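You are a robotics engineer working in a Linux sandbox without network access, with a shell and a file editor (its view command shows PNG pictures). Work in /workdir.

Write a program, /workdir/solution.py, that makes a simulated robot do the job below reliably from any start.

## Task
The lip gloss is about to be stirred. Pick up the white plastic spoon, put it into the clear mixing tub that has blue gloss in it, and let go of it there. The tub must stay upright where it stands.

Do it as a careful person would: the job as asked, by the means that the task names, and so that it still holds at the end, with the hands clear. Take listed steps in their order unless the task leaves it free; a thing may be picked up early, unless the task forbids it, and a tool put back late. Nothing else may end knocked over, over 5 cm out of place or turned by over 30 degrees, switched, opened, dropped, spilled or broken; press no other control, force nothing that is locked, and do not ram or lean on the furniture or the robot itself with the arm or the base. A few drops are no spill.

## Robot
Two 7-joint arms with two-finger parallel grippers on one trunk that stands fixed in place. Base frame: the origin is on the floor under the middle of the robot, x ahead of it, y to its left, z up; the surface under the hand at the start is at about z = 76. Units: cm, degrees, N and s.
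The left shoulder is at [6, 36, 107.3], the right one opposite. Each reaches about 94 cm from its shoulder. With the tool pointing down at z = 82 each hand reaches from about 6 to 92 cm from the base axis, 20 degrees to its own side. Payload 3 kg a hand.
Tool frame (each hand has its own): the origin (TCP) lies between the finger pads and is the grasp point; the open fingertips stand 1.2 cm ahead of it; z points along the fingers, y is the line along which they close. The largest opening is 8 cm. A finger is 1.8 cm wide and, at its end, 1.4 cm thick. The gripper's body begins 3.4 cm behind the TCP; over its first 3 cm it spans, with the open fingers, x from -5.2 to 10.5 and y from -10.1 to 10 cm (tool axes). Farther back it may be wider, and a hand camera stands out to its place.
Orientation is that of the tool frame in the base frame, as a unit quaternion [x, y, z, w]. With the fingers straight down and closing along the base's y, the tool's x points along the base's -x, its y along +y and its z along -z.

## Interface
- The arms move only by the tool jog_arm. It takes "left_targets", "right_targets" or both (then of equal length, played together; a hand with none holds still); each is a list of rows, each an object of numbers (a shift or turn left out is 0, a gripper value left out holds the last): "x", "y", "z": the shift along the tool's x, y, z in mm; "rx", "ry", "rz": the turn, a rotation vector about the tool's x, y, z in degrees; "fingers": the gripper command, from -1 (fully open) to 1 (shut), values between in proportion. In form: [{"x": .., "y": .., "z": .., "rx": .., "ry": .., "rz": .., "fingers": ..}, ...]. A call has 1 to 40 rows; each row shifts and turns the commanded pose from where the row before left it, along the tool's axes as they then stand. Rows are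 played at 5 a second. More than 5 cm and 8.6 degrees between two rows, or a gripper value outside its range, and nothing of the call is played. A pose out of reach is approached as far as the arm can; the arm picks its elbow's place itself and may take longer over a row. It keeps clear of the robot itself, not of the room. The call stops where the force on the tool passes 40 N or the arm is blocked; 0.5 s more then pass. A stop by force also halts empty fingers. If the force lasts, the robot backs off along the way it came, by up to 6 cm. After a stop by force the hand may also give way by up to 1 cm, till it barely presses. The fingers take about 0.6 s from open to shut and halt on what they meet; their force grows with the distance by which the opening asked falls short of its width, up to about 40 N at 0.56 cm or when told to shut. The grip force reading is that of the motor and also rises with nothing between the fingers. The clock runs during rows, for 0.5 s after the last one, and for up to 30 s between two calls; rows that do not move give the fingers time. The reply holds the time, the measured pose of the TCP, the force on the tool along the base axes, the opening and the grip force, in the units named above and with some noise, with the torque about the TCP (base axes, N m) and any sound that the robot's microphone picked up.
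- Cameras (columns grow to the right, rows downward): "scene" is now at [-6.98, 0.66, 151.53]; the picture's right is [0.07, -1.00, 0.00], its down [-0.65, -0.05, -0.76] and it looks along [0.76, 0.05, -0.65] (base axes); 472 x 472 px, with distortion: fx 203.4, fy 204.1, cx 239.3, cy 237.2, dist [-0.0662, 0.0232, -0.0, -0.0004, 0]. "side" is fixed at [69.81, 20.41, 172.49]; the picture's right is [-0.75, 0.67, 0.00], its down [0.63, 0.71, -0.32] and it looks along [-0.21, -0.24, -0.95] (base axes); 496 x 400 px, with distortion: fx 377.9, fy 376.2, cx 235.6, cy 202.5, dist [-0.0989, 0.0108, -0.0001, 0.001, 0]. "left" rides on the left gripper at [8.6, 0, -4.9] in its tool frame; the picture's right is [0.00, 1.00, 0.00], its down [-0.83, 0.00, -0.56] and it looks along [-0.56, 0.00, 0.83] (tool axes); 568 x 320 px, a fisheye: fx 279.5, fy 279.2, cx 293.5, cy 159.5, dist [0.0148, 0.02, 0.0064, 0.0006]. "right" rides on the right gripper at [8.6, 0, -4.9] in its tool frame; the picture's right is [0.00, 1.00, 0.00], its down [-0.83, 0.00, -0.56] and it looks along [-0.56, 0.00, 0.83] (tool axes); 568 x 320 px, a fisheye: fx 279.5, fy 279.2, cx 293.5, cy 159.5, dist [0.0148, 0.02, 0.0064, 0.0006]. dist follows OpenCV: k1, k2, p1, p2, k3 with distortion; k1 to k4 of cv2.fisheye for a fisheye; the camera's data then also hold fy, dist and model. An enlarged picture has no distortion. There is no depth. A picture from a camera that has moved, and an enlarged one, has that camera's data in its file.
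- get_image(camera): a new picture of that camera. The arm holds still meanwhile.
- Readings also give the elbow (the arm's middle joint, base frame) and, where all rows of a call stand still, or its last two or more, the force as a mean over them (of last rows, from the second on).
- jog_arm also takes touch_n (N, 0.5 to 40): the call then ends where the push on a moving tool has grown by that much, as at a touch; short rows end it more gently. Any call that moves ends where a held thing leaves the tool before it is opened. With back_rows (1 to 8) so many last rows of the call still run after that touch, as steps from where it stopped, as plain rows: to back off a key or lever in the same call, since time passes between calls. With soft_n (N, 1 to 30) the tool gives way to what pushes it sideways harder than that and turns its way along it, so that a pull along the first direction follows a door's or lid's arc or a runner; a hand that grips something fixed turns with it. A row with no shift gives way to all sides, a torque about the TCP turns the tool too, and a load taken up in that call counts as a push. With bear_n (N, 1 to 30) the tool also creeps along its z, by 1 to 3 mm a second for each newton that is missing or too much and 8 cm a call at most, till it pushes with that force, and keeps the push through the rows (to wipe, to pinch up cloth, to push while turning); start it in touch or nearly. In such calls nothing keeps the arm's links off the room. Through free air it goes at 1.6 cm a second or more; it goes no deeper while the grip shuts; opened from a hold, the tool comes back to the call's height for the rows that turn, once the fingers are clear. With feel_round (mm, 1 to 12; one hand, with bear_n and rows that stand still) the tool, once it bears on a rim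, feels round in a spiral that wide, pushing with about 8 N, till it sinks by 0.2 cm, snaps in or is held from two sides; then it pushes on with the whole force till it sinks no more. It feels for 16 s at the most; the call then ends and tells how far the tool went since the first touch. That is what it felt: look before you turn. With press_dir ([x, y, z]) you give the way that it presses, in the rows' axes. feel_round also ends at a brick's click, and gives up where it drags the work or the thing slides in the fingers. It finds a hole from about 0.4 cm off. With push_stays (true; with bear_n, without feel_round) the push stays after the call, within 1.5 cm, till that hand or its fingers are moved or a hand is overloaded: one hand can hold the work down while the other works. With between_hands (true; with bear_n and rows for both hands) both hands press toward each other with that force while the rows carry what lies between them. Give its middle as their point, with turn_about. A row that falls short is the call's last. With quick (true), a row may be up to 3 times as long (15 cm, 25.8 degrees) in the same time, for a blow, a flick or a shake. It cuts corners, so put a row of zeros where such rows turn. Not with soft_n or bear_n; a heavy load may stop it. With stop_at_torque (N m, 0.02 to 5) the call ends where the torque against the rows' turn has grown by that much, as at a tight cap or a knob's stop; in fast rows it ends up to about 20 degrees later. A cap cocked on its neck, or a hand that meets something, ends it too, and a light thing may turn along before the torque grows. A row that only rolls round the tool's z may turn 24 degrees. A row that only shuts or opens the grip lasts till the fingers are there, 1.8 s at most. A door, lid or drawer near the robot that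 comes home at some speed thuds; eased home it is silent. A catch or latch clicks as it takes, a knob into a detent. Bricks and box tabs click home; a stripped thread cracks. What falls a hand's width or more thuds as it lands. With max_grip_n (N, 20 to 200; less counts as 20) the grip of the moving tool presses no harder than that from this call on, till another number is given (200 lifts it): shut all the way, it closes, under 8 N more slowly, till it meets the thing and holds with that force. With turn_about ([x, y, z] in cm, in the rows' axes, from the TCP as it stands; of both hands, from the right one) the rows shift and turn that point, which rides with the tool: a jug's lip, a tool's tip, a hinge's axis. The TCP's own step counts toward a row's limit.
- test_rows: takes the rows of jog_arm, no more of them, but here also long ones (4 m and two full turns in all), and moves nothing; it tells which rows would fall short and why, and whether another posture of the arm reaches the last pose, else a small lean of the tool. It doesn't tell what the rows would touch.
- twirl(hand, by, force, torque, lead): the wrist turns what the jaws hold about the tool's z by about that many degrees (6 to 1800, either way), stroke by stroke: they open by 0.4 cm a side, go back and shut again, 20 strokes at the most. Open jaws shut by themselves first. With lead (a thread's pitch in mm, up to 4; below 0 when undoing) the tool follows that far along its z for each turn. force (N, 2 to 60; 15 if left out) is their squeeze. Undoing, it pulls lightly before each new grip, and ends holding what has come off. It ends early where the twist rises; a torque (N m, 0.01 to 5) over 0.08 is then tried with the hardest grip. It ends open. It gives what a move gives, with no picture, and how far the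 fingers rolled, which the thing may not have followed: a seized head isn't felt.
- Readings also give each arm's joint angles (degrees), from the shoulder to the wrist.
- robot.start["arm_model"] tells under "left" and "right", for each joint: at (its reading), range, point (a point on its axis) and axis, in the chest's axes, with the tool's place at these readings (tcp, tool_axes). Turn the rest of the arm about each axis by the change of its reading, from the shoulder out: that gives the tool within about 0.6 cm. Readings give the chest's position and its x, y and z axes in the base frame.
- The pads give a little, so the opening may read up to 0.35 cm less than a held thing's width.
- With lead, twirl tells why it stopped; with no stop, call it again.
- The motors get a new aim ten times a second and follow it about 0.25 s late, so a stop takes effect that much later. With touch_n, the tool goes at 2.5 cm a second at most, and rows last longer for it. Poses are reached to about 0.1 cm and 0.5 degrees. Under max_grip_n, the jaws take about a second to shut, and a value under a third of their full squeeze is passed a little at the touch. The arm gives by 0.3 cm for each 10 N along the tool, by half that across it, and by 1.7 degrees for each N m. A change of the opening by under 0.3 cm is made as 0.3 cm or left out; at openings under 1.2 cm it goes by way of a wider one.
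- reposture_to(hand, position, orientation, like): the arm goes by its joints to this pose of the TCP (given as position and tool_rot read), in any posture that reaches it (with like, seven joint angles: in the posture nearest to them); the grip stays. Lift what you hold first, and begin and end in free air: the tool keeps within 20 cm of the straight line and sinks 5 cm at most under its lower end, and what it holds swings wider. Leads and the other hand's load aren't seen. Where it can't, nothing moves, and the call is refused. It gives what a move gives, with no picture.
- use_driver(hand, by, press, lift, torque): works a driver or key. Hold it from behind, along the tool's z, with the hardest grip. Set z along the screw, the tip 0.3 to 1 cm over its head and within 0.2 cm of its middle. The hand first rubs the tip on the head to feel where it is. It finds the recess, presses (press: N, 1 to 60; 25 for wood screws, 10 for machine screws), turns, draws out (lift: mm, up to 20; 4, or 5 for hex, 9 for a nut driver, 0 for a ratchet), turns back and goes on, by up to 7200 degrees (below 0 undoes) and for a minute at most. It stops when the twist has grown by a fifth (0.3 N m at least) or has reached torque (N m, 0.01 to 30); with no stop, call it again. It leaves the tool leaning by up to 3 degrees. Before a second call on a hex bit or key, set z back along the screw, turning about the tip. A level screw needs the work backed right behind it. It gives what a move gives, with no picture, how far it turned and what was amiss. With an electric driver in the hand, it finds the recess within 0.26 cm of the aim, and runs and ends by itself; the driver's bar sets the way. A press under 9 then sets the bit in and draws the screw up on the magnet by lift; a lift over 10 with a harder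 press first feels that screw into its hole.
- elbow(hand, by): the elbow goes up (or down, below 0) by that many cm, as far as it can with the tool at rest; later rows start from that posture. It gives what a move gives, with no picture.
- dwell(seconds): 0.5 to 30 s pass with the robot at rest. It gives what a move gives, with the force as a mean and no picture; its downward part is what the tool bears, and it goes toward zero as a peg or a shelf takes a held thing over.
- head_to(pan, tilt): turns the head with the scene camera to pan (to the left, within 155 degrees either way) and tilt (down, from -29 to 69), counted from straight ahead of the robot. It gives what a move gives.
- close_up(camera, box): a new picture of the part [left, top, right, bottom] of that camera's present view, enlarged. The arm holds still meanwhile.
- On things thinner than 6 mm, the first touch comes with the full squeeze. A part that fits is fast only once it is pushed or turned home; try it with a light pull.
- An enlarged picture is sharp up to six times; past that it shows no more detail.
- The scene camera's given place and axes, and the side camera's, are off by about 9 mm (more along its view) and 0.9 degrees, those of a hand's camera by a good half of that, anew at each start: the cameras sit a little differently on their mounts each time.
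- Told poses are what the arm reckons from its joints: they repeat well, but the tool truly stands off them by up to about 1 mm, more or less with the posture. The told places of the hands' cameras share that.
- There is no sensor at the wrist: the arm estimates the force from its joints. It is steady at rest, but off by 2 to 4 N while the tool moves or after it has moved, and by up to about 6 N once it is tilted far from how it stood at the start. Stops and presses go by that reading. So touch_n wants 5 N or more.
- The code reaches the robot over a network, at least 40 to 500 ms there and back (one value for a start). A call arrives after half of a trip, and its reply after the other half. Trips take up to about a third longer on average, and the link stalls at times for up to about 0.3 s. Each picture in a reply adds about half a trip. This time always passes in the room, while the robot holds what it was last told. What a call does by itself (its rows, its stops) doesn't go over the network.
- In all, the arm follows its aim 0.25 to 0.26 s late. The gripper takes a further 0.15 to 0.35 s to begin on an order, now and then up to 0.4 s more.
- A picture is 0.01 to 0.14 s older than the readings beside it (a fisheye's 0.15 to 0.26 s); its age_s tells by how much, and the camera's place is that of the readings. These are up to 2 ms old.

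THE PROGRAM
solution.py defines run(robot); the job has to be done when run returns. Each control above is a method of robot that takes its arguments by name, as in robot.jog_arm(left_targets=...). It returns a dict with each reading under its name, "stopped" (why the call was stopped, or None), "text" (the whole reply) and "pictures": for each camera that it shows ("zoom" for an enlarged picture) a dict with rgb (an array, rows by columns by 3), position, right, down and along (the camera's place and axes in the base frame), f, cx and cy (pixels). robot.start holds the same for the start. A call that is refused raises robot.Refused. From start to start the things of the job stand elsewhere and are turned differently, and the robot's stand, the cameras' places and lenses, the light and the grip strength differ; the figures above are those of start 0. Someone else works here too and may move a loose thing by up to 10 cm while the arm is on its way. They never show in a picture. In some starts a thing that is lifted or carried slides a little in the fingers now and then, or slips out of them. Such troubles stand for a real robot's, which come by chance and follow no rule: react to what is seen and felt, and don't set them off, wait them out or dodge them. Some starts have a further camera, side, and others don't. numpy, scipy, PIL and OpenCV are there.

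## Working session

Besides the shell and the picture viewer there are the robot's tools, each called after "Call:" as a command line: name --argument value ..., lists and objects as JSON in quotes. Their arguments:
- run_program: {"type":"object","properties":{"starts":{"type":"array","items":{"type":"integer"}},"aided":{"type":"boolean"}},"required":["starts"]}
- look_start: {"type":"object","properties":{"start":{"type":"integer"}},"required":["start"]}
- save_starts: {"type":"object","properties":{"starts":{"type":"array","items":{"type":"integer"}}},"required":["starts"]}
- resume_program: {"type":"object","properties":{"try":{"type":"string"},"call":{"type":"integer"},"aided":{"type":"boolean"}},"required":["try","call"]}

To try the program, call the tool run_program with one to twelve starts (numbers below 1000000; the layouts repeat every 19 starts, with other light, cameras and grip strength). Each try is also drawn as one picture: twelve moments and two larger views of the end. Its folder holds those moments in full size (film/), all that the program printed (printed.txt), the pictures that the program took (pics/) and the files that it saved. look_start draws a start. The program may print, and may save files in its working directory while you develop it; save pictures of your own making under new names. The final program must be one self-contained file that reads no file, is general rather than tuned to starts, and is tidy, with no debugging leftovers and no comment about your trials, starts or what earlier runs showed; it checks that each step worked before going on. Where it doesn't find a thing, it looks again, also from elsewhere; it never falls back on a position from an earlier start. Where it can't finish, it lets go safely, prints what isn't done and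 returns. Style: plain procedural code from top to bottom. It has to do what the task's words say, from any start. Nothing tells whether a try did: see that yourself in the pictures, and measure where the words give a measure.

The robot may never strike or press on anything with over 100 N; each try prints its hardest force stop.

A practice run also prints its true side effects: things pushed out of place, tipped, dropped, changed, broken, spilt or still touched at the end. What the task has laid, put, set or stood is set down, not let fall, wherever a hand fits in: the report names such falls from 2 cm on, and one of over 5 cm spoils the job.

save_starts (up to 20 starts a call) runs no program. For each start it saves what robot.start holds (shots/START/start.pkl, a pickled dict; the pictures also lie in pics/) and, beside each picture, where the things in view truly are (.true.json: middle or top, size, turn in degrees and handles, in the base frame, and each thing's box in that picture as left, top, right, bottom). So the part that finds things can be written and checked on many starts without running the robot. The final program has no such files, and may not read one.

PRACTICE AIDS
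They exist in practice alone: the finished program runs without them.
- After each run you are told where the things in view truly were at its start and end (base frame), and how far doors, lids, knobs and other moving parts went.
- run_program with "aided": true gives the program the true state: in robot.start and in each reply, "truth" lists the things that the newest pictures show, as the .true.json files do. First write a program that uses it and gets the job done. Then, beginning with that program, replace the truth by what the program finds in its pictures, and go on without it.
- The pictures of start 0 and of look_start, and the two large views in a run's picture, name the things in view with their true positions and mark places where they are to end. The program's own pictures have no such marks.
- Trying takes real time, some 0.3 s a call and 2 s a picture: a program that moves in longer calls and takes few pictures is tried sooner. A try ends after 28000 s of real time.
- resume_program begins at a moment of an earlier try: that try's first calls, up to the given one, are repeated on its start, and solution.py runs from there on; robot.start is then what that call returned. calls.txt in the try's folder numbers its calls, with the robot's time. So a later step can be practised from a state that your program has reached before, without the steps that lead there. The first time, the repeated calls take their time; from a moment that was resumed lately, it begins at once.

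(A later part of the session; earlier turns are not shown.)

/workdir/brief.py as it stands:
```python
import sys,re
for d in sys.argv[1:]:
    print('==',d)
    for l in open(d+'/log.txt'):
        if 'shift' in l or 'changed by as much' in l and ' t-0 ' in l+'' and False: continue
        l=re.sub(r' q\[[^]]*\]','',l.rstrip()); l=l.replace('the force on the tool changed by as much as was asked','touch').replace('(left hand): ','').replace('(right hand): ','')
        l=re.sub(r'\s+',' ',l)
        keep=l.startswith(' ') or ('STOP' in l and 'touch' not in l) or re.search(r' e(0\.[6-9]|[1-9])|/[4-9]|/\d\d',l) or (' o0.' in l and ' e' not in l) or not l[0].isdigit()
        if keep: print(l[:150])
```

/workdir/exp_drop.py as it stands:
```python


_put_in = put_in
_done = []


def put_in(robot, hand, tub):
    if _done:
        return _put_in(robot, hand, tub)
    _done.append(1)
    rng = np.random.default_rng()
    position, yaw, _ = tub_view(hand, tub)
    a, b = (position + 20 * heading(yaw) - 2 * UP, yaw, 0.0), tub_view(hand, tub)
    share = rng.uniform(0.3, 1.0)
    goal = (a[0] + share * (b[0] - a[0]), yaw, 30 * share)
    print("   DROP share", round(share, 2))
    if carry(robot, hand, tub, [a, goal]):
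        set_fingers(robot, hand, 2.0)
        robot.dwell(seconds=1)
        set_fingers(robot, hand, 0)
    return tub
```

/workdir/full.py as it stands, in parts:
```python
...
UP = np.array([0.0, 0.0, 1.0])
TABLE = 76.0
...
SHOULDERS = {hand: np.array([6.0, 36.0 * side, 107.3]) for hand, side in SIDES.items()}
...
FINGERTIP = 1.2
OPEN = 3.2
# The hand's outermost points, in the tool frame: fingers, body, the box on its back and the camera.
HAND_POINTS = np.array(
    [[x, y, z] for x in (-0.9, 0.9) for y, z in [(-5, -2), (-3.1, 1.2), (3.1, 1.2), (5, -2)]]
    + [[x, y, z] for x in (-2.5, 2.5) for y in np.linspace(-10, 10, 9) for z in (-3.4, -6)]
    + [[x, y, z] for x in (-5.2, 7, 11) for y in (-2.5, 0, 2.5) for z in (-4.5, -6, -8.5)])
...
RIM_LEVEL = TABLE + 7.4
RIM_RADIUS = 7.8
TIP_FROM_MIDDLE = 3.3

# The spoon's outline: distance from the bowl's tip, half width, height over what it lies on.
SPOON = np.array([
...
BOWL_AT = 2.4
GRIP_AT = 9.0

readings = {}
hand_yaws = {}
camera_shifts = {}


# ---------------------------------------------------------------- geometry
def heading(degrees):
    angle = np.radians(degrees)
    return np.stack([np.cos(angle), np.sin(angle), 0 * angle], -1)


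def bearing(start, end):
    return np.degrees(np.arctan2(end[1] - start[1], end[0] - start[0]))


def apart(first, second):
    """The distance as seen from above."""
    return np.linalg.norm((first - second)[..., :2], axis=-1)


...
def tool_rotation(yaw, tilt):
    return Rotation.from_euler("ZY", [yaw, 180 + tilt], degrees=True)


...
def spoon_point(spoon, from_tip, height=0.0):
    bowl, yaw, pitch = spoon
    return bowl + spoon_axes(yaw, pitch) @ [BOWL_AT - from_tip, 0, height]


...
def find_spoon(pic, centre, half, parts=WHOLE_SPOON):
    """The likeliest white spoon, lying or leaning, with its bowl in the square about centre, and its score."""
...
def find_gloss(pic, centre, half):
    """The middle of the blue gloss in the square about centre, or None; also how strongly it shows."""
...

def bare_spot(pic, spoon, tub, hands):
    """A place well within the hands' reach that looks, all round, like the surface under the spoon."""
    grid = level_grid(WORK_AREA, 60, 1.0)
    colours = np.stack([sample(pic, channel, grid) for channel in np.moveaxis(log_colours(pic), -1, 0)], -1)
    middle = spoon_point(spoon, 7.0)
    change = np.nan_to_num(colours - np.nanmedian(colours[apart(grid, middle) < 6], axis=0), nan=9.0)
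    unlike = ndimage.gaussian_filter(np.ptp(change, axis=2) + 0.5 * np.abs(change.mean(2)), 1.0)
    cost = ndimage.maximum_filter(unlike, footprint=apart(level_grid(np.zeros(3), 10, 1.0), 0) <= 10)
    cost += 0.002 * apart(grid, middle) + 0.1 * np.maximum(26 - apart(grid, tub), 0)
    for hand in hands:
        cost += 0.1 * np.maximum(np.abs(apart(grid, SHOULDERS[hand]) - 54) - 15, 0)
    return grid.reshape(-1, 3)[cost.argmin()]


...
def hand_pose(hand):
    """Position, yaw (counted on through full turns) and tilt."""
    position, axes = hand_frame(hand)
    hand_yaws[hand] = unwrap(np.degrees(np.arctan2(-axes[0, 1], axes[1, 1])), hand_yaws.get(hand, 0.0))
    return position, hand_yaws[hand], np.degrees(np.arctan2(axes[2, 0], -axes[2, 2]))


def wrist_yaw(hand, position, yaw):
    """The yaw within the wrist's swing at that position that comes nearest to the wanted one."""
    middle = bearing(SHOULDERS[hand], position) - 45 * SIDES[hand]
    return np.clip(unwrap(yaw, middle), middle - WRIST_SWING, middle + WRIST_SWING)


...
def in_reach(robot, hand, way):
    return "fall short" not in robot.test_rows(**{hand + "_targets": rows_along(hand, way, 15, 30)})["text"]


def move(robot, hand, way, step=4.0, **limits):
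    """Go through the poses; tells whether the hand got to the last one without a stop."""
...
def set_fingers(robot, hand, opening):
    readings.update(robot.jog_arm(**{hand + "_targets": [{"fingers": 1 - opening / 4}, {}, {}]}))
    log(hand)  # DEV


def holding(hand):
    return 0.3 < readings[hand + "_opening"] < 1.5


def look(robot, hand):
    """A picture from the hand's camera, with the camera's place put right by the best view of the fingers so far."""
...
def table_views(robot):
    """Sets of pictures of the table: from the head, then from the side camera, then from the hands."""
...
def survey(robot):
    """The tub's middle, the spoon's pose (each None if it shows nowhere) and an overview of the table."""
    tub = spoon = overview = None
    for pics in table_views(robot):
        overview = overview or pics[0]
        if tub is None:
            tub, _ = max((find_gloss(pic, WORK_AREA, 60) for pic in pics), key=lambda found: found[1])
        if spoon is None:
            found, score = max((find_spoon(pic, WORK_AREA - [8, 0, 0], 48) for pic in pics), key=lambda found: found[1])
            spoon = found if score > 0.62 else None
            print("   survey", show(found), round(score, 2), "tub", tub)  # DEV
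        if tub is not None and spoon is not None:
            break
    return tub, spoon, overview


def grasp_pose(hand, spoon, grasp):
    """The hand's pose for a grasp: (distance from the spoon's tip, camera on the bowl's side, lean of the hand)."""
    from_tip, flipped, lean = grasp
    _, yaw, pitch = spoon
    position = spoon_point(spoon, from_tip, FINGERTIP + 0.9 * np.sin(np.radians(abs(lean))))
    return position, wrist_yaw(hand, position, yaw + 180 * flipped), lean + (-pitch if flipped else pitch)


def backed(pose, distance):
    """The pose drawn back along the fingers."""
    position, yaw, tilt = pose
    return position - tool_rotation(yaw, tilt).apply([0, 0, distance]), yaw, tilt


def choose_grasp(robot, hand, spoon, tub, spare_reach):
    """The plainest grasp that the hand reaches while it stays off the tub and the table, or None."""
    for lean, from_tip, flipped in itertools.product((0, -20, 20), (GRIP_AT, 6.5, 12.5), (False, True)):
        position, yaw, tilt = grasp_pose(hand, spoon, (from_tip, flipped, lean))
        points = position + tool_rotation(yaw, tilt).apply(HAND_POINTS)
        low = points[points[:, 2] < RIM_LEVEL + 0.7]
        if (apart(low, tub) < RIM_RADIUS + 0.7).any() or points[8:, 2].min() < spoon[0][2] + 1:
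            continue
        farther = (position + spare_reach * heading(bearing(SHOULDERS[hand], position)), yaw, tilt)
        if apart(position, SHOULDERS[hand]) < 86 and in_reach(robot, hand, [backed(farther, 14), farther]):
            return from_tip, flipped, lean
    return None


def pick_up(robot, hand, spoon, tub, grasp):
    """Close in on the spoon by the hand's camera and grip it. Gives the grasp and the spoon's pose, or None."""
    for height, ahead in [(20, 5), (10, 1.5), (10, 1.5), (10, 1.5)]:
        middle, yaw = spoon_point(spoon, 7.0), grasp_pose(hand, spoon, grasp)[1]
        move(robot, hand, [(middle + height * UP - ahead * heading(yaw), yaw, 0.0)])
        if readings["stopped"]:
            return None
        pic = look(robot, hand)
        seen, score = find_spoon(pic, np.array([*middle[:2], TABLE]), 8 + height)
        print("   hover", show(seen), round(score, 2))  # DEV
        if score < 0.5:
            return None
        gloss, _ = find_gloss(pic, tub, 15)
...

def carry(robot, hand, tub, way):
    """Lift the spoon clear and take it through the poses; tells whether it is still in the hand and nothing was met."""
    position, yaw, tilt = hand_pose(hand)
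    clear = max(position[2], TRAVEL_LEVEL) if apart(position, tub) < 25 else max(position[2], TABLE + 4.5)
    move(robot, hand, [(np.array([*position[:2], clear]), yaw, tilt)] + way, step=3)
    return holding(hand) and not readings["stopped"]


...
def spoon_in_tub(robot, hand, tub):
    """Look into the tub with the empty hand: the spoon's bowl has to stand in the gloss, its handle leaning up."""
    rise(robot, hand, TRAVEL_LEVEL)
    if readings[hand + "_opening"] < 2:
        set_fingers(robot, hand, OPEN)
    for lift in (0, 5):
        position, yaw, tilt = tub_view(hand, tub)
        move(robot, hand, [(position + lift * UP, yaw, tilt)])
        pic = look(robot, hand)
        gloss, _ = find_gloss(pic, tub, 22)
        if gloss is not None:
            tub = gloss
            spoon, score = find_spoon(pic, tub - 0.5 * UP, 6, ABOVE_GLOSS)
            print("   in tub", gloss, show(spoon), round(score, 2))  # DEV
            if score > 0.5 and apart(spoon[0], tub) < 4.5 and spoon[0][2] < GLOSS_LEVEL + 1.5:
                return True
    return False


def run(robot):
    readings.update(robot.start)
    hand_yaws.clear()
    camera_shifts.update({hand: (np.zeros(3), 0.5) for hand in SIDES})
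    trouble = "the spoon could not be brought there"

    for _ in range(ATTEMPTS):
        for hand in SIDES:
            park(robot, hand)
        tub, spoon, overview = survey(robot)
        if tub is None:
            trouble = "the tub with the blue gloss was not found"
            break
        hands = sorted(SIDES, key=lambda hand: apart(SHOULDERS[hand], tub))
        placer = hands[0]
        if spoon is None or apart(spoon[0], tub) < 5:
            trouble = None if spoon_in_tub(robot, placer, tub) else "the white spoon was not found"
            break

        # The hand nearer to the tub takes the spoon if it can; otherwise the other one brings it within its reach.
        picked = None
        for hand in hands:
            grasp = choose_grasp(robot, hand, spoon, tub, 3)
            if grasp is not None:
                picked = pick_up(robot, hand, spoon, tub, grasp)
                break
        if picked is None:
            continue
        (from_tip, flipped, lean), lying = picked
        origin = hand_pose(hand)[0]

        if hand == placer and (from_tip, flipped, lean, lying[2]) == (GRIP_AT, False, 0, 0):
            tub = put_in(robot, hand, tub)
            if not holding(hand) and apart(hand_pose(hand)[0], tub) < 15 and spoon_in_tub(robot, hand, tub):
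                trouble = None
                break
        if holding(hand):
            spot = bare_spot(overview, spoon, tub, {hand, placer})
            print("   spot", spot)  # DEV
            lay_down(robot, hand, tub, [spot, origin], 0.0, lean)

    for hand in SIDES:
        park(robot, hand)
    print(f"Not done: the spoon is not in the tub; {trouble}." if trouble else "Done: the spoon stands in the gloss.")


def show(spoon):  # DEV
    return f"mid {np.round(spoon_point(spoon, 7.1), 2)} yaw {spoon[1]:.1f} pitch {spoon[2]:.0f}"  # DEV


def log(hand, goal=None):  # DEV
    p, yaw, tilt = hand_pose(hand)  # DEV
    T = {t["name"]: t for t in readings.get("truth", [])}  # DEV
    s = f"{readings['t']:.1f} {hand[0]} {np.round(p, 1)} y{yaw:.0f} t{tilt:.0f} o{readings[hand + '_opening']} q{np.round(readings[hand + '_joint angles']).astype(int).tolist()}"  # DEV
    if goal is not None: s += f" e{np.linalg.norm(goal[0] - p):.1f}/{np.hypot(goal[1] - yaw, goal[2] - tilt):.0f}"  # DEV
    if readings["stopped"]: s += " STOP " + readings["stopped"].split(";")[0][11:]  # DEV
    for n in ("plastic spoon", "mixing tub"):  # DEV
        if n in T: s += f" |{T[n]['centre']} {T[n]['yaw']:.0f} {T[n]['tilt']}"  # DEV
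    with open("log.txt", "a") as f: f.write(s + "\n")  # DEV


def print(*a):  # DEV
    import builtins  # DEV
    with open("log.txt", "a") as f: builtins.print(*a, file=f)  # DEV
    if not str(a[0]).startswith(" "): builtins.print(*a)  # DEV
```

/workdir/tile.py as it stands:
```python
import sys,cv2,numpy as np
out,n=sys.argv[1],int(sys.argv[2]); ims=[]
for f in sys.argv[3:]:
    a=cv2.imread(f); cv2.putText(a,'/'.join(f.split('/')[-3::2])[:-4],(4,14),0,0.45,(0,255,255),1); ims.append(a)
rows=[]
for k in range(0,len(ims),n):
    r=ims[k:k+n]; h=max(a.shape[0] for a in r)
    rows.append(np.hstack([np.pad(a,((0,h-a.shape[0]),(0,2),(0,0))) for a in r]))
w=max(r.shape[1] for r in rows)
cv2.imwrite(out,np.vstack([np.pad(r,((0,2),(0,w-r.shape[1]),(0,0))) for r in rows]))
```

```bash
cd /workdir; python3 - <<'E'
s=open('full.py').read()
def rep(a,b):
    global s
    assert s.count(a)==1,(a,s.count(a)); s=s.replace(a,b)
rep("OPEN = 3.2\n","OPEN = 3.2\nWIDE = 4.4\n")
rep("[(-5, -2), (-3.1, 1.2), (3.1, 1.2), (5, -2)]","[(-5.5, -2.6), (-3.6, 1.2), (3.6, 1.2), (5.5, -2.6)]")
rep("RIM_RADIUS = 7.8\n","RIM_RADIUS = 7.8\nFOOT_RADIUS = 5.4\nWALL_SLOPE = 0.42\n")
rep("GRIP_AT = 9.0\n",'''GRIP_AT = 9.0
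# A grasp is (distance from the spoon's tip, turn of the hand against the spoon, lean of the hand); plainest first.
GRASPS = sorted(itertools.product((GRIP_AT, 5.5, 12.8, BOWL_AT), (0, 180, 35, -35, 145, -145), (0, -20, 20, -40, 40)),
                key=lambda grasp: 5 * abs(grasp[0] - GRIP_AT) + 40 * (grasp[1] % 180 > 0) + abs(grasp[2]))
''')
rep('''    return 0.3 < readings[hand + "_opening"] < 1.5
''','''    return readings[hand + "_opening"] > 0.3 and readings[hand + "_gripper_force"] > 8
''')
a=s.index("def grasp_pose("); b=s.index("def carry(")
s=s[:a]+'''def grasp_pose(hand, spoon, grasp):
    """The hand's pose for that grasp, with the fingertips level with the spoon's underside."""
    from_tip, turn, lean = grasp
    _, yaw, pitch = spoon
    position = spoon_point(spoon, from_tip, np.abs(heading(lean)) @ [FINGERTIP, 0.9, 0])
    return position, wrist_yaw(hand, position, yaw + turn), lean + pitch * np.cos(np.radians(turn))


def backed(pose, distance):
    """The pose drawn back along the fingers."""
    position, yaw, tilt = pose
    return position - tool_rotation(yaw, tilt).apply([0, 0, distance]), yaw, tilt


def stays_clear(pose, spoon, tub):
    """Whether the hand, coming to the pose along its fingers, keeps off the tub and its body off the table."""
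    points = np.array([backed(pose, distance)[0] + tool_rotation(*pose[1:]).apply(HAND_POINTS) for distance in range(9)])
    low = points[points[..., 2] < RIM_LEVEL + 0.6]
    wall = np.minimum(FOOT_RADIUS + WALL_SLOPE * (low[:, 2] - TABLE), RIM_RADIUS)
    return (apart(low, tub) > wall + 0.6).all() and points[0, 8:, 2].min() > spoon[0][2] + 0.6


def choose_grasp(robot, hands, spoon, tub, spare_reach):
    """The first of the hands that has room and reach for the plainest possible grasp, and that grasp; or two Nones."""
    for grasp, hand in itertools.product(GRASPS, hands):
        position, yaw, tilt = grasp_pose(hand, spoon, grasp)
        if apart(position, SHOULDERS[hand]) < 86 and stays_clear((position, yaw, tilt), spoon, tub):
            farther = (position + spare_reach * heading(bearing(SHOULDERS[hand], position)), yaw, tilt)
            if in_reach(robot, hand, [backed(farther, 14), farther]):
                return hand, grasp
    return None, None


def close_in(robot, hand, spoon, tub, grasp):
    """Come down over the spoon, looking until it lies where expected. Gives spoon, tub and grasp anew, or None."""
    for height, ahead in [(20, 5), (10, 1.5), (10, 1.5), (10, 1.5)]:
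        middle, yaw = spoon_point(spoon, 7.0), grasp_pose(hand, spoon, grasp)[1]
        move(robot, hand, [(middle + height * UP - ahead * heading(yaw), yaw, 0.0)])
        if readings["stopped"]:
            return None
        pic = look(robot, hand)
        seen, score = find_spoon(pic, np.array([*middle[:2], TABLE]), 8 + height)
        print("   hover", show(seen), round(score, 2))  # DEV
        if score < 0.5:
            return None
        gloss, _ = find_gloss(pic, tub, 15)
        tub = tub if gloss is None else gloss
        _, grasp = choose_grasp(robot, [hand], seen, tub, 0)
        print("   grasp", grasp, "gloss", gloss)  # DEV
        if grasp is None:
            return None
        settled = apart(spoon_point(seen, 7.0), middle) < 2 and abs(grasp_pose(hand, seen, grasp)[1] - yaw) < 45
        spoon = seen
        if settled and height < 20:
            return spoon, tub, grasp
    return None


def pick_up(robot, hand, spoon, tub, grasp):
    """Lower the fingers round the spoon till they touch what it lies on, and grip; tells whether they hold it."""
    pose = grasp_pose(hand, spoon, grasp)
    if grasp[0] == BOWL_AT or grasp[1] % 180:
        set_fingers(robot, hand, WIDE)
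    if not move(robot, hand, [backed(pose, 9 + abs(pose[2]) / 12), backed(pose, 1.4)], step=2.5):
        return False
    if not move(robot, hand, [backed(pose, -0.6)], step=0.11, touch_n=6):
        position = hand_pose(hand)[0]
        if not readings["stopped"] or np.linalg.norm(position - pose[0]) > 0.9:
            return False
        move(robot, hand, [(position + 0.1 * UP, *pose[1:])])
    set_fingers(robot, hand, 0)
    if not holding(hand):
        set_fingers(robot, hand, OPEN)
    middle = spoon_point(spoon, 7.0)
    if apart(middle, tub) < 17:
        # Draw out from under the overhanging rim.
        move(robot, hand, [(hand_pose(hand)[0] + 5 * heading(bearing(tub, middle)) + 3 * UP, *pose[1:])], step=1)
    return holding(hand)


'''+s[b:]
rep('''        picked = None
        for hand in hands:
            grasp = choose_grasp(robot, hand, spoon, tub, 3)
            if grasp is not None:
                picked = pick_up(robot, hand, spoon, tub, grasp)
                break
        if picked is None:
            continue
        (from_tip, flipped, lean), lying = picked
        origin = hand_pose(hand)[0]

        if hand == placer and (from_tip, flipped, lean, lying[2]) == (GRIP_AT, False, 0, 0):
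''','''        hand, grasp = choose_grasp(robot, hands, spoon, tub, 3)
        if hand is None:
            trouble = "neither hand can get at the spoon"
            break
        near_view = close_in(robot, hand, spoon, tub, grasp)
        if near_view is None:
            continue
        lying, tub, grasp = near_view
        if not pick_up(robot, hand, lying, tub, grasp):
            continue
        origin = hand_pose(hand)[0]

        if hand == placer and grasp == GRASPS[0] and lying[2] == 0:
''')
rep("[spot, origin], 0.0, lean)","[spot, origin], 0.0, grasp[2])")
rep("if score > 0.5 and apart(spoon[0], tub) < 4.5","if score > 0.65 and apart(spoon[0], tub) < 4.5")
rep('''o{readings[hand + '_opening']} q''','''o{readings[hand + '_opening']} g{readings[hand + '_gripper_force']:.0f} q''')
open('full.py','w').write(s)
E
sed -i 's/rng.uniform(0.3, 1.0)/rng.uniform(0.5, 0.95)/' exp_drop.py
cat full.py exp_drop.py > solution.py; python3 -c "
import solution as S; print(S.GRASPS[:30])"
```

```text
[(9.0, 0, 0), (9.0, 180, 0), (5.5, 0, 0), (5.5, 180, 0), (12.8, 0, 0), (12.8, 180, 0), (9.0, 0, -20), (9.0, 0, 20), (9.0, 180, -20), (9.0, 180, 20), (2.4, 0, 0), (2.4, 180, 0), (5.5, 0, -20), (5.5, 0, 20), (5.5, 180, -20), (5.5, 180, 20), (12.8, 0, -20), (12.8, 0, 20), (12.8, 180, -20), (12.8, 180, 20), (9.0, 0, -40), (9.0, 0, 40), (9.0, 180, -40), (9.0, 180, 40), (9.0, 35, 0), (9.0, -35, 0), (9.0, 145, 0), (9.0, -145, 0), (2.4, 0, -20), (2.4, 0, 20)]
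```

Call:
run_program --starts '[10,11,12,13,21,22]' --aided true

```text
start 10: the program ran to its end; ended at 172 s after 104 calls; force stops 0; side effects: none; picture: runs/011_start10/film.png
truly, at the start (base frame, cm): plastic spoon middle [63.6, -9.1, 76.2], turned -118.0 degrees; mixing tub middle [81.0, 10.0, 79.9], turned -76.0 degrees; kitchen scale tare button middle [72.4, 45.5, 77.9], slid to -0.0 (shut 0.0, open 0.2)
truly, at the end (base frame, cm): plastic spoon middle [62.4, 51.9, 76.2], turned -1.0 degrees; mixing tub middle [81.0, 10.0, 79.9], turned -76.0 degrees
truly, parts that move: kitchen scale tare button slides from 0 (shut) to 2 (open) mm: -0 at the start, -0 to -0 on the way, -0 at the end; blue pouch zip turns from 0 (shut) to 70 (open) degrees: -0 at the start, -0 to -0 on the way, -0 at the end; red pouch zip turns from 0 (shut) to 70 (open) degrees: -0 at the start, -0 to -0 on the way, -0 at the end; purple pouch zip turns from 0 (shut) to 70 (open) degrees: -0 at the start, -0 to -0 on the way, -0 at the end; filler lever turns from 0 (shut) to 50 (open) degrees: -0 at the start, -0 to -0 on the way, -0 at the end
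Not done: the spoon is not in the tub; the white spoon was not found.

start 11: the program ran to its end; ended at 760 s after 378 calls; force stops 0; side effects: spoon was dropped, not set down; plastic spoon was let fall 11 cm into its place; picture: runs/011_start11/film.png
truly, at the start (base frame, cm): plastic spoon middle [38.4, -5.9, 76.2], turned -74.0 degrees; mixing tub middle [71.0, 10.0, 79.9], turned -76.0 degrees; pigment pouch middle [66.1, -33.1, 76.3], turned -86.0 degrees; red pouch zip middle [70.2, -32.8, 76.3], turned to -0.0 degrees (shut 0.0, open 70.0); pigment pouch middle [68.9, -4.0, 76.8], turned -42.0 degrees; pigment pouch middle [65.8, -43.8, 76.3], turned -93.0 degrees; blue pouch zip middle [71.7, -0.9, 76.8], turned to -0.0 degrees (shut 0.0, open 70.0); purple pouch zip middle [70.0, -44.0, 76.3], turned to -0.0 degrees (shut 0.0, open 70.0); filler lever middle [88.9, -45.1, 97.9], turned to -0.0 degrees (shut 0.0, open 50.0); kitchen scale tare button middle [62.4, 45.5, 77.9], slid to -0.0 (shut 0.0, open 0.2); foil pouch middle [84.5, -5.7, 77.6], turned -12.0 degrees
truly, at the end (base frame, cm): plastic spoon middle [59.1, 13.9, 79.7], turned 153.0 degrees; mixing tub middle [71.0, 10.0, 79.9], turned -76.0 degrees; kitchen scale tare button middle [62.4, 45.5, 77.9], slid to -0.0 (shut 0.0, open 0.2); pigment pouch middle [65.8, -43.8, 76.3], turned -93.0 degrees
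truly, parts that move: red pouch zip turns from 0 (shut) to 70 (open) degrees: -0 at the start, -0 to -0 on the way, -0 at the end; blue pouch zip turns from 0 (shut) to 70 (open) degrees: -0 at the start, -0 to -0 on the way, -0 at the end; purple pouch zip turns from 0 (shut) to 70 (open) degrees: -0 at the start, -0 to -0 on the way, -0 at the end; filler lever turns from 0 (shut) to 50 (open) degrees: -0 at the start, -0 to -0 on the way, -0 at the end; kitchen scale tare button slides from 0 (shut) to 2 (open) mm: -0 at the start, -0 to -0 on the way, -0 at the end
Not done: the spoon is not in the tub; the spoon could not be brought there.

start 12: the program ran to its end; ended at 165 s after 92 calls; force stops 0; side effects: none; picture: runs/011_start12/film.png
truly, at the start (base frame, cm): plastic spoon middle [52.2, -6.6, 76.2], turned 11.0 degrees; mixing tub middle [81.0, 15.0, 79.9], turned -76.0 degrees; kitchen scale tare button middle [72.4, 50.5, 77.9], slid to -0.0 (shut 0.0, open 0.2); pigment pouch middle [76.1, -28.1, 76.3], turned -86.0 degrees; blue pouch zip middle [81.7, 4.1, 76.8], turned to -0.0 degrees (shut 0.0, open 70.0); pigment pouch middle [78.9, 1.0, 76.8], turned -42.0 degrees
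truly, at the end (base frame, cm): plastic spoon middle [83.8, 14.0, 80.5], turned 164.0 degrees; mixing tub middle [81.0, 15.0, 79.9], turned -76.0 degrees
truly, parts that move: kitchen scale tare button slides from 0 (shut) to 2 (open) mm: -0 at the start, -0 to -0 on the way, -0 at the end; blue pouch zip turns from 0 (shut) to 70 (open) degrees: -0 at the start, -0 to -0 on the way, -0 at the end; red pouch zip turns from 0 (shut) to 70 (open) degrees: -0 at the start, -0 to -0 on the way, -0 at the end; purple pouch zip turns from 0 (shut) to 70 (open) degrees: -0 at the start, -0 to -0 on the way, -0 at the end
Done: the spoon stands in the gloss.

start 13: the program ran to its end; ended at 394 s after 216 calls; force stops 0; side effects: none; picture: runs/011_start13/film.png
truly, at the start (base frame, cm): plastic spoon middle [39.7, -11.8, 76.2], turned 121.0 degrees; mixing tub middle [71.0, 10.0, 79.9], turned -76.0 degrees; kitchen scale tare button middle [62.4, 45.5, 77.9], slid to -0.0 (shut 0.0, open 0.2); pigment pouch middle [66.1, -33.1, 76.3], turned -86.0 degrees; red pouch zip middle [70.2, -32.8, 76.3], turned to -0.0 degrees (shut 0.0, open 70.0); pigment pouch middle [68.9, -4.0, 76.8], turned -42.0 degrees; blue pouch zip middle [71.7, -0.9, 76.8], turned to -0.0 degrees (shut 0.0, open 70.0); work towel middle [77.8, 5.0, 76.3], its own corners [[58.8, 35.1, 76.3], [58.8, -24.9, 76.3], [96.9, -25.0, 76.3], [96.8, 35.0, 76.3]], 100% lying open; pigment pouch middle [65.8, -43.8, 76.3], turned -93.0 degrees; purple pouch zip middle [70.0, -44.0, 76.3], turned to -0.0 degrees (shut 0.0, open 70.0); kitchen scale middle [71.0, 51.0, 76.9], turned -90.0 degrees; filler lever middle [88.9, -45.1, 97.9], turned to -0.0 degrees (shut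 0.0, open 50.0)
truly, at the end (base frame, cm): plastic spoon middle [73.0, 9.1, 80.4], turned 158.0 degrees; mixing tub middle [70.6, 9.9, 79.9], turned -74.0 degrees; kitchen scale tare button middle [62.4, 45.5, 77.9], slid to -0.0 (shut 0.0, open 0.2); pigment pouch middle [65.8, -43.8, 76.3], turned -93.0 degrees
truly, parts that move: kitchen scale tare button slides from 0 (shut) to 2 (open) mm: -0 at the start, -0 to -0 on the way, -0 at the end; red pouch zip turns from 0 (shut) to 70 (open) degrees: -0 at the start, -0 to -0 on the way, -0 at the end; blue pouch zip turns from 0 (shut) to 70 (open) degrees: -0 at the start, -0 to -0 on the way, -0 at the end; purple pouch zip turns from 0 (shut) to 70 (open) degrees: -0 at the start, -0 to -0 on the way, -0 at the end; filler lever turns from 0 (shut) to 50 (open) degrees: -0 at the start, -0 to -0 on the way, -0 at the end
Done: the spoon stands in the gloss.

start 21: the program ran to its end; ended at 164 s after 104 calls; force stops 0; side effects: none; picture: runs/011_start21/film.png
truly, at the start (base frame, cm): plastic spoon middle [50.5, -18.9, 76.2], turned -41.0 degrees; mixing tub middle [81.0, 20.0, 79.9], turned -76.0 degrees; filler lever middle [98.9, -35.1, 97.9], turned to -0.0 degrees (shut 0.0, open 50.0); pigment pouch middle [75.8, -33.8, 76.3], turned -93.0 degrees; pigment pouch middle [76.1, -23.1, 76.3], turned -86.0 degrees; pigment pouch middle [78.9, 6.0, 76.8], turned -42.0 degrees; purple pouch zip middle [80.0, -34.0, 76.3], turned to -0.0 degrees (shut 0.0, open 70.0); red pouch zip middle [80.2, -22.8, 76.3], turned to -0.0 degrees (shut 0.0, open 70.0); blue pouch zip middle [81.7, 9.1, 76.8], turned to -0.0 degrees (shut 0.0, open 70.0); alcohol spray trigger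 middle [71.9, -68.5, 94.0], turned to -0.0 degrees (shut 0.0, open 20.0)
truly, at the end (base frame, cm): plastic spoon middle [55.1, 58.9, 76.2], turned -178.0 degrees; mixing tub middle [81.0, 20.0, 79.9], turned -76.0 degrees
truly, parts that move: filler lever turns from 0 (shut) to 50 (open) degrees: -0 at the start, -0 to -0 on the way, -0 at the end; purple pouch zip turns from 0 (shut) to 70 (open) degrees: -0 at the start, -0 to -0 on the way, -0 at the end; red pouch zip turns from 0 (shut) to 70 (open) degrees: -0 at the start, -0 to -0 on the way, -0 at the end; blue pouch zip turns from 0 (shut) to 70 (open) degrees: -0 at the start, -0 to -0 on the way, -0 at the end; alcohol spray trigger turns from 0 (shut) to 20 (open) degrees: -0 at the start, -0 to -0 on the way, -0 at the end; kitchen scale tare button slides from 0 (shut) to 2 (open) mm: -0 at the start, -0 to -0 on the way, -0 at the end
Not done: the spoon is not in the tub; the white spoon was not found.

start 22: the program ran to its end; ended at 141 s after 91 calls; force stops 0; side effects: none; picture: runs/011_start22/film.png
truly, at the start (base frame, cm): plastic spoon middle [51.2, 4.1, 76.2], turned -71.0 degrees; mixing tub middle [81.0, 15.0, 79.9], turned -76.0 degrees; pigment pouch middle [76.1, -28.1, 76.3], turned -86.0 degrees; pigment pouch middle [78.9, 1.1, 76.8], turned -42.0 degrees
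truly, at the end (base frame, cm): plastic spoon middle [82.7, 14.3, 80.3], turned 164.0 degrees; mixing tub middle [80.9, 15.0, 79.9], turned -76.0 degrees
truly, parts that move: blue pouch zip turns from 0 (shut) to 70 (open) degrees: -0 at the start, -0 to -0 on the way, -0 at the end; red pouch zip turns from 0 (shut) to 70 (open) degrees: -0 at the start, -0 to -0 on the way, -0 at the end; kitchen scale tare button slides from 0 (shut) to 2 (open) mm: -0 at the start, -0 to -0 on the way, -0 at the end
Done: the spoon stands in the gloss.
```

```bash
cd /workdir; cat > b2.sh <<'E'
n=$1; shift
python3 brief.py "$@" | awk -v N=$n '/==/{print;f=0;n=0} /DROP/{f=1} f&&n<N{print;n++}' | sed -E 's/([0-9]\.[0-9]{2})[0-9]+/\1/g; s/ \|\[[^|]*79\.9\] -7[67] 0$//' | cut -c1-130
E
sh b2.sh 17 runs/011_start{10,11,12,21,22}; sh b2.sh 48 runs/011_start13
```

```text
== runs/011_start10
 DROP share 0.67
39.5 l [72.6 13.2 92.3] y-199 t20 o0.0 g27 |[71.0, 13.7, 80.3] 158 38
 in tub [80.76 9.83 77.4 ] mid [76.68 -1.24 75.8 ] yaw 47.3 pitch 0 0.49
 in tub [80.83 9.64 77.4 ] mid [78.55 2.67 81.01] yaw 159.5 pitch 32 0.34
 survey mid [72.91 13.83 79.56] yaw 154.9 pitch 46 0.84 tub [82.19 8.92 77.4 ]
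 hover mid [71.46 13.32 80.75] yaw 157.6 pitch 41 0.52
 grasp (5.5, 0, 0) gloss [80.68 9.87 77.4 ]
 hover mid [70.82 13.65 79.61] yaw 158.1 pitch 39 0.55
 grasp (9.0, 0, 0) gloss [80.50 9.73 77.4 ]
77.6 l [71.8 13.2 81.4] y-202 t39 o0.71 g38 |[71.0, 13.6, 80.3] 158 37
 spot [61. 52. 76.]
93.8 l [61. 52. 77.2] y0 t-0 o0.71 g38 e0.7/0 STOP row 17 touch |[62.4, 51.9, 77.0] 0 8
 survey mid [ 75.7 -28.66 79.08] yaw 342.3 pitch 38 0.6 tub [82.22 9.96 77.4 ]
 survey mid [75.81 0.97 79.28] yaw 359.3 pitch 41 0.53 tub [82.22 9.96 77.4 ]
 survey mid [ 76.16 -28.8 79.11] yaw 344.5 pitch 38 0.57 tub [82.22 9.96 77.4 ]
 survey mid [ 80.24 -31.77 79.15] yaw 275.6 pitch 39 0.57 tub [82.22 9.96 77.4 ]
 survey mid [ 77.4 -24.38 79.3 ] yaw 302.3 pitch 41 0.43 tub [82.22 9.96 77.4 ]
== runs/011_start11
 DROP share 0.63
45.5 l [59.5 14.1 92.2] y-202 t19 o0.0 g23 |[59.1, 13.9, 79.7] 153 32
 in tub [71.16 9.93 77.4 ] mid [73.82 4.45 82.14] yaw -2.7 pitch 50 0.35
 in tub [71.24 9.94 77.4 ] mid [67.7 -0.22 76.86] yaw 47.7 pitch 0 0.43
 survey mid [58.66 13.03 79.03] yaw 151.0 pitch 37 0.82 tub [69.92 9.25 77.4 ]
 hover mid [59.79 13.53 80.4 ] yaw 150.7 pitch 36 0.62
 grasp (9.0, 0, 0) gloss [70.91 10.12 77.4 ]
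 hover mid [58.67 14.24 78.1 ] yaw 151.6 pitch 32 0.61
 grasp (9.0, 0, 0) gloss None
90.0 l [59.8 13.6 79.5] y-208 t32 o0.0 g23 |[59.1, 13.9, 79.7] 153 32
 survey mid [58.65 13.03 79.03] yaw 151.0 pitch 37 0.82 tub [69.93 9.25 77.4 ]
 hover mid [59.79 13.53 80.43] yaw 150.7 pitch 36 0.62
 grasp (9.0, 0, 0) gloss [70.97 10.06 77.4 ]
 hover mid [58.48 14.4 77.75] yaw 151.4 pitch 32 0.61
 grasp (9.0, 0, 0) gloss None
136.2 l [59.6 13.8 79.4] y-209 t32 o0.0 g23 |[59.1, 13.9, 79.7] 153 32
 survey mid [58.65 13.03 79.03] yaw 151.0 pitch 37 0.82 tub [69.92 9.25 77.4 ]
== runs/011_start12
 DROP share 0.59
46.0 l [66.8 18.3 92.1] y-196 t18 o0.0 g31 |[67.1, 18.3, 76.4] 164 8
 in tub [80.93 14.87 77.4 ] mid [74.46 16.18 78.6 ] yaw 343.8 pitch 0 0.44
 in tub [80.85 15.06 77.4 ] mid [76.77 4.16 75.6 ] yaw 47.4 pitch 0 0.47
 survey mid [64.97 18.2 76.2 ] yaw 165.5 pitch 0 0.86 tub [78.21 14.95 77.4 ]
 hover mid [66.59 18.16 77.7 ] yaw 164.2 pitch 0 0.8
 grasp (5.5, 180, 0) gloss [81.64 14.56 77.4 ]
 hover mid [66.85 18.15 77.14] yaw 164.1 pitch 0 0.87
 grasp (5.5, 180, 0) gloss [80.96 14.51 77.4 ]
85.2 l [65.4 18.6 77.7] y-16 t0 o0.78 g44 |[66.5, 18.3, 76.4] 165 3
 spot [55. 8. 76.]
96.5 l [55.1 8. 77.6] y0 t0 o0.78 g44 e1.1/0 STOP row 14 touch |[56.3, 8.1, 76.2] -179 5
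 survey mid [54.02 8.32 76.2 ] yaw 180.4 pitch 0 0.86 tub [78.20 14.95 77.4 ]
 hover mid [56.21 8.18 76.29] yaw 180.5 pitch 0 0.76
 grasp (9.0, 0, 0) gloss None
 hover mid [56.33 8.13 76.27] yaw 180.8 pitch 0 0.73
 grasp (9.0, 0, 0) gloss None
== runs/011_start21
 DROP share 0.9
41.4 l [75.6 22. 92.8] y-191 t27 o0.0 g30 |[70.6, 25.1, 76.4] -162 8
 in tub [80.91 19.79 77.4 ] mid [75.3 25.25 79.72] yaw 175.5 pitch 56 0.52
 in tub [81.02 19.82 77.4 ] mid [72.48 24.95 78.6 ] yaw 14.2 pitch 0 0.36
 survey mid [70.47 26.25 76.2 ] yaw 198.0 pitch 0 0.71 tub [80.93 20.91 77.4 ]
 hover mid [70.11 24.9 77.24] yaw 198.3 pitch 0 0.86
 grasp (2.4, 180, 0) gloss [81.01 19.86 77.4 ]
 hover mid [70.22 24.85 76.94] yaw 198.6 pitch 0 0.91
 grasp (2.4, 180, 0) gloss [80.91 19.55 77.4 ]
 spot [50. 59. 76.]
90.0 l [50. 58.9 77.4] y0 t-0 o2.18 g43 e0.9/0 STOP row 15 touch |[55.1, 59.0, 76.5] 180 10
 survey mid [74.82 11.21 79.23] yaw 10.5 pitch 40 0.59 tub [80.92 20.90 77.4 ]
 survey mid [74.12 10.42 79.13] yaw 10.6 pitch 39 0.5 tub [80.92 20.90 77.4 ]
 survey mid [ 75.13 -29.1 77.56] yaw 349.8 pitch 17 0.42 tub [80.92 20.90 77.4 ]
 survey mid [ 78.78 -32.61 79.06] yaw 276.8 pitch 37 0.5 tub [80.92 20.90 77.4 ]
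 survey mid [ 75.13 -17.74 79.03] yaw 337.0 pitch 37 0.57 tub [80.92 20.90 77.4 ]
 survey mid [ 74.88 -30.59 77.74] yaw 353.4 pitch 19 0.46 tub [80.92 20.90 77.4 ]
== runs/011_start22
 DROP share 0.89
38.5 l [76.1 16.4 92.8] y-196 t27 o0.0 g32 |[67.8, 15.8, 76.4] 138 8
 in tub [80.86 14.70 77.4 ] mid [70.44 12.48 75.6 ] yaw 315.7 pitch 0 0.3
 in tub [80.87 14.63 77.4 ] mid [71.33 12.23 76.32] yaw 317.8 pitch 0 0.46
 survey mid [67.72 17.23 76.2 ] yaw 140.8 pitch 0 0.86 tub [80.77 16.61 77.4 ]
 hover mid [67.52 16.28 77.29] yaw 137.3 pitch 0 0.87
 grasp (5.5, 180, 0) gloss [81.08 15.25 77.4 ]
 hover mid [67.65 16.09 76.9 ] yaw 137.1 pitch 0 0.91
 grasp (5.5, 180, 0) gloss [81.02 15.21 77.4 ]
70.4 l [66.6 17.2 77.5] y-43 t-0 o0.8 g43 |[67.6, 16.3, 76.5] 138 9 |[80.9, 15.0, 79.9] -75 0
 spot [55. 12. 76.]
81.9 l [55. 12. 77.4] y0 t0 o0.8 g43 e0.9/0 STOP row 16 touch |[56.4, 12.1, 76.2] -179 10 |[80.9, 15.0, 79.9] -75 0
 survey mid [56.25 13.38 76.2 ] yaw 182.2 pitch 0 0.91 tub [80.67 16.58 77.4 ]
 hover mid [57.11 11.92 77.17] yaw 181.3 pitch 0 0.7
 grasp (9.0, 0, 0) gloss None
 hover mid [56.44 11.9 76.1 ] yaw 180.6 pitch 0 0.71
 grasp (9.0, 0, 0) gloss None
== runs/011_start13
 DROP share 0.89
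45.7 l [65.2 11.6 92.9] y-202 t27 o0.0 g20 |[59.2, 9.2, 76.4] 118 8
 in tub [70.96 10.04 77.4 ] mid [73.73 4.64 82.32] yaw -1.8 pitch 57 0.35
 in tub [70.97 10.10 77.4 ] mid [67.61 0.31 77.58] yaw 46.4 pitch 0 0.38
 survey mid [58.23 10.77 76.2 ] yaw 120.4 pitch 0 0.87 tub [69.93 11.63 77.4 ]
 hover mid [59.25 9.31 75.91] yaw 116.8 pitch 0 0.83
 grasp (2.4, 0, 20) gloss [71.01 9.91 77.4 ]
 hover mid [59.17 9.26 75.84] yaw 116.4 pitch 0 0.87
 grasp (2.4, 0, 20) gloss [70.99 10.07 77.4 ]
86.2 l [57. 13.6 77.7] y-234 t20 o4.42 g0 e1.1/0 STOP row 11 touch |[59.2, 9.2, 76.4] 118 8
89.2 l [56.9 13.6 78.2] y-234 t20 o0.26 g29 |[59.3, 9.0, 77.5] 124 53
94.0 l [51.9 13.3 80.7] y-234 t20 o3.17 g0 e0.7/0 |[59.8, 9.1, 76.4] 122 8
 survey mid [58.8 10.63 76.2 ] yaw 124.3 pitch 0 0.87 tub [69.94 11.65 77.4 ]
 hover mid [59.86 9.17 75.94] yaw 120.6 pitch 0 0.82
 grasp (2.4, 0, 20) gloss [71.09 9.95 77.4 ]
 hover mid [59.79 9.13 75.84] yaw 120.3 pitch 0 0.85
 grasp (2.4, 0, 20) gloss [70.89 10.00 77.4 ]
135.8 l [57.4 13.3 77.8] y-234 t20 o4.39 g0 e1.1/0 STOP row 12 touch |[59.8, 9.1, 76.4] 122 8
138.8 l [57.3 13.2 78.2] y-234 t20 o0.26 g29 |[59.1, 8.5, 76.6] 120 34
 survey mid [58.42 10.18 76.2 ] yaw 120.0 pitch 0 0.9 tub [69.94 11.65 77.4 ]
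 hover mid [59.35 8.75 75.9 ] yaw 116.9 pitch 0 0.78
 grasp (2.4, 0, 20) gloss [71.14 9.88 77.4 ]
 hover mid [59.27 8.74 75.83] yaw 117.2 pitch 0 0.82
 grasp (2.4, 0, 20) gloss [71.07 10.13 77.4 ]
184.8 l [57.1 13.1 77.7] y-234 t20 o4.36 g0 e1.1/0 STOP row 13 touch |[59.3, 8.6, 76.4] 117 7
187.8 l [57.1 13. 78.1] y-235 t20 o0.23 g29 |[58.6, 7.9, 77.0] 115 27
 survey mid [57.74 9.4 76.2 ] yaw 116.3 pitch 0 0.87 tub [69.91 11.62 77.4 ]
 hover mid [58.74 8.02 75.87] yaw 112.9 pitch 0 0.84
 grasp (2.4, 0, 20) gloss [71.16 9.96 77.4 ]
 hover mid [58.64 7.98 75.8 ] yaw 112.2 pitch 0 0.87
 grasp (2.4, 0, 20) gloss [71.00 10.17 77.4 ]
234.0 l [56.9 12.4 77.8] y-235 t20 o4.39 g0 e1.1/0 STOP row 12 touch |[58.7, 7.9, 76.4] 114 8
236.8 l [56.8 12.4 78.1] y-235 t20 o0.23 g29 |[58.6, 7.3, 77.2] 117 34 |[70.6, 9.9, 79.9] -74 0
241.4 l [51.8 11.5 80.7] y-235 t19 o3.2 g0 e0.6/1 |[56.4, 6.6, 76.2] 89 9 |[70.6, 9.9, 79.9] -74 0
 survey mid [55.22 8.21 76.2 ] yaw 88.3 pitch 0 0.85 tub [69.58 11.53 77.4 ]
 hover mid [56.46 6.47 76.16] yaw 87.3 pitch 0 0.85
 grasp (12.8, 0, 0) gloss [70.80 9.73 77.4 ]
 hover mid [56.4 6.57 75.97] yaw 87.2 pitch 0 0.9
 grasp (12.8, 0, 0) gloss [70.67 9.73 77.4 ]
277.1 l [56.2 0.8 77.5] y85 t-0 o3.17 g0 e1.0/0 STOP row 14 touch |[56.4, 6.6, 76.2] 89 9 |[70.6, 9.9, 79.9] -74 0
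279.9 l [56.2 0.8 77.6] y85 t-0 o0.0 g23 |[56.2, 6.6, 76.2] 86 4 |[70.6, 9.9, 79.9] -74 0
 survey mid [54.96 8.29 76.2 ] yaw 84.8 pitch 0 0.85 tub [69.55 11.53 77.4 ]
 hover mid [56.17 6.51 76.23] yaw 84.0 pitch 0 0.85
 grasp (12.8, 0, 0) gloss [70.84 9.75 77.4 ]
 hover mid [56.1 6.58 76.02] yaw 83.9 pitch 0 0.9
 grasp (12.8, 0, 0) gloss [70.73 9.74 77.4 ]
312.1 l [55.5 0.9 77.2] y84 t-0 o3.2 g0 e0.6/0 STOP row 17 touch |[56.1, 6.6, 76.2] 85 9 |[70.6, 9.9, 79.9] -74 0
314.9 l [55.5 0.9 77.4] y84 t-0 o0.82 g29 |[56.1, 6.6, 76.3] 85 6 |[70.6, 9.9, 79.9] -74 0
```

```bash
cd /workdir; python3 tile.py v/a3.png 2 $(ls runs/011_start11/pics/*left.png | sed -n '6,7p') $(ls runs/011_start10/pics/*left.png | sed -n '6,7p'); python3 tile.py v/a4.png 2 $(ls runs/011_start10/pics/*scene.png | sed -n '3,4p')
```

```text
(no output)
```

View /workdir/v/a3.png

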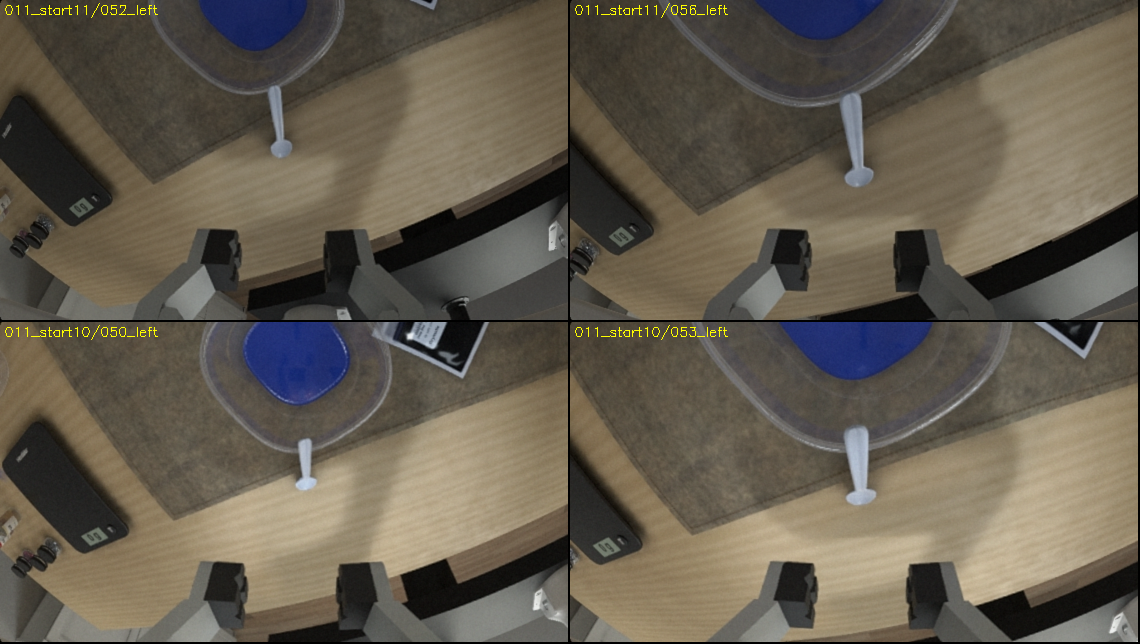

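View /workdir/v/a4.png

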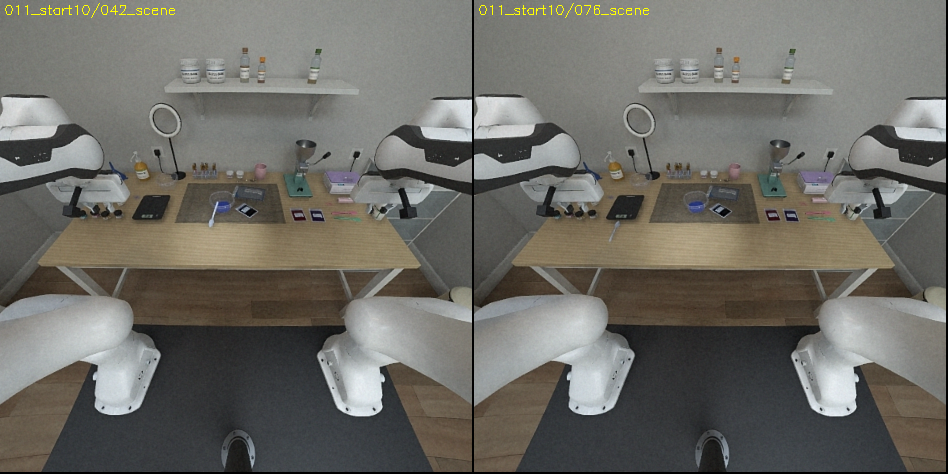

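```bash
cd /workdir; python3 - <<'E'
s=open('full.py').read()
def rep(a,b):
    global s
    assert s.count(a)==1,(a,s.count(a)); s=s.replace(a,b)
rep("camera_shifts = {}\n","camera_shifts = {}\nmissed_grasps = []\n")
rep('''def bare_spot(pic, spoon, tub, hands):
    """A place well within the hands' reach that looks, all round, like the surface under the spoon."""''','''def bare_spot(pic, home, tub, hands):
    """A place well within the hands' reach that looks, all round, like the surface at home, where the spoon first lay."""''')
rep('''    middle = spoon_point(spoon, 7.0)
    change = np.nan_to_num(colours - np.nanmedian(colours[apart(grid, middle) < 6], axis=0), nan=9.0)''','''    change = np.nan_to_num(colours - np.nanmedian(colours[apart(grid, home) < 6], axis=0), nan=9.0)''')
rep("cost += 0.002 * apart(grid, middle)","cost += 0.002 * apart(grid, home)")
rep('''    for pics in table_views(robot):
        overview = overview or pics[0]
''','''    for pics in table_views(robot):
        overview, half = (pics[0], 48) if overview is None else (overview, 70)
''')
rep("WORK_AREA - [8, 0, 0], 48)","WORK_AREA - [8, 0, 0], half)")
rep('''    for grasp, hand in itertools.product(GRASPS, hands):
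''','''    for grasp, hand in itertools.product(sorted(GRASPS, key=lambda grasp: missed_grasps.count(grasp) // 2), hands):
''')
rep('''        middle, yaw = spoon_point(spoon, 7.0), grasp_pose(hand, spoon, grasp)[1]
        move(robot, hand, [(middle + height * UP - ahead * heading(yaw), yaw, 0.0)])
''','''        middle, (_, yaw, tilt) = spoon_point(spoon, 7.0), grasp_pose(hand, spoon, (*grasp[:2], 0))
        move(robot, hand, [(middle + tool_rotation(yaw, tilt).apply([ahead, 0, -height]), yaw, tilt)])
''')
rep("        if score < 0.5:\n","        if score < 0.58:\n")
rep('''        if not pick_up(robot, hand, lying, tub, grasp):
            continue
        origin = hand_pose(hand)[0]
''','''        if not pick_up(robot, hand, lying, tub, grasp):
            missed_grasps.append(grasp)
            continue
        missed_grasps.clear()
        home = spoon_point(lying, 7.0) if home is None else home
''')
rep("bare_spot(overview, spoon, tub,","bare_spot(overview, home, tub,")
rep("[spot, origin]","[spot, home]")
rep('''    hand_yaws.clear()
''','''    hand_yaws.clear()
    missed_grasps.clear()
''')
rep('''    trouble = "the spoon could not be brought there"
''','''    home, trouble = None, "the spoon could not be brought there"
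''')
open('full.py','w').write(s)
E
cat full.py exp_drop.py > solution.py; python3 -c "import solution"
```

```text
(no output)
```

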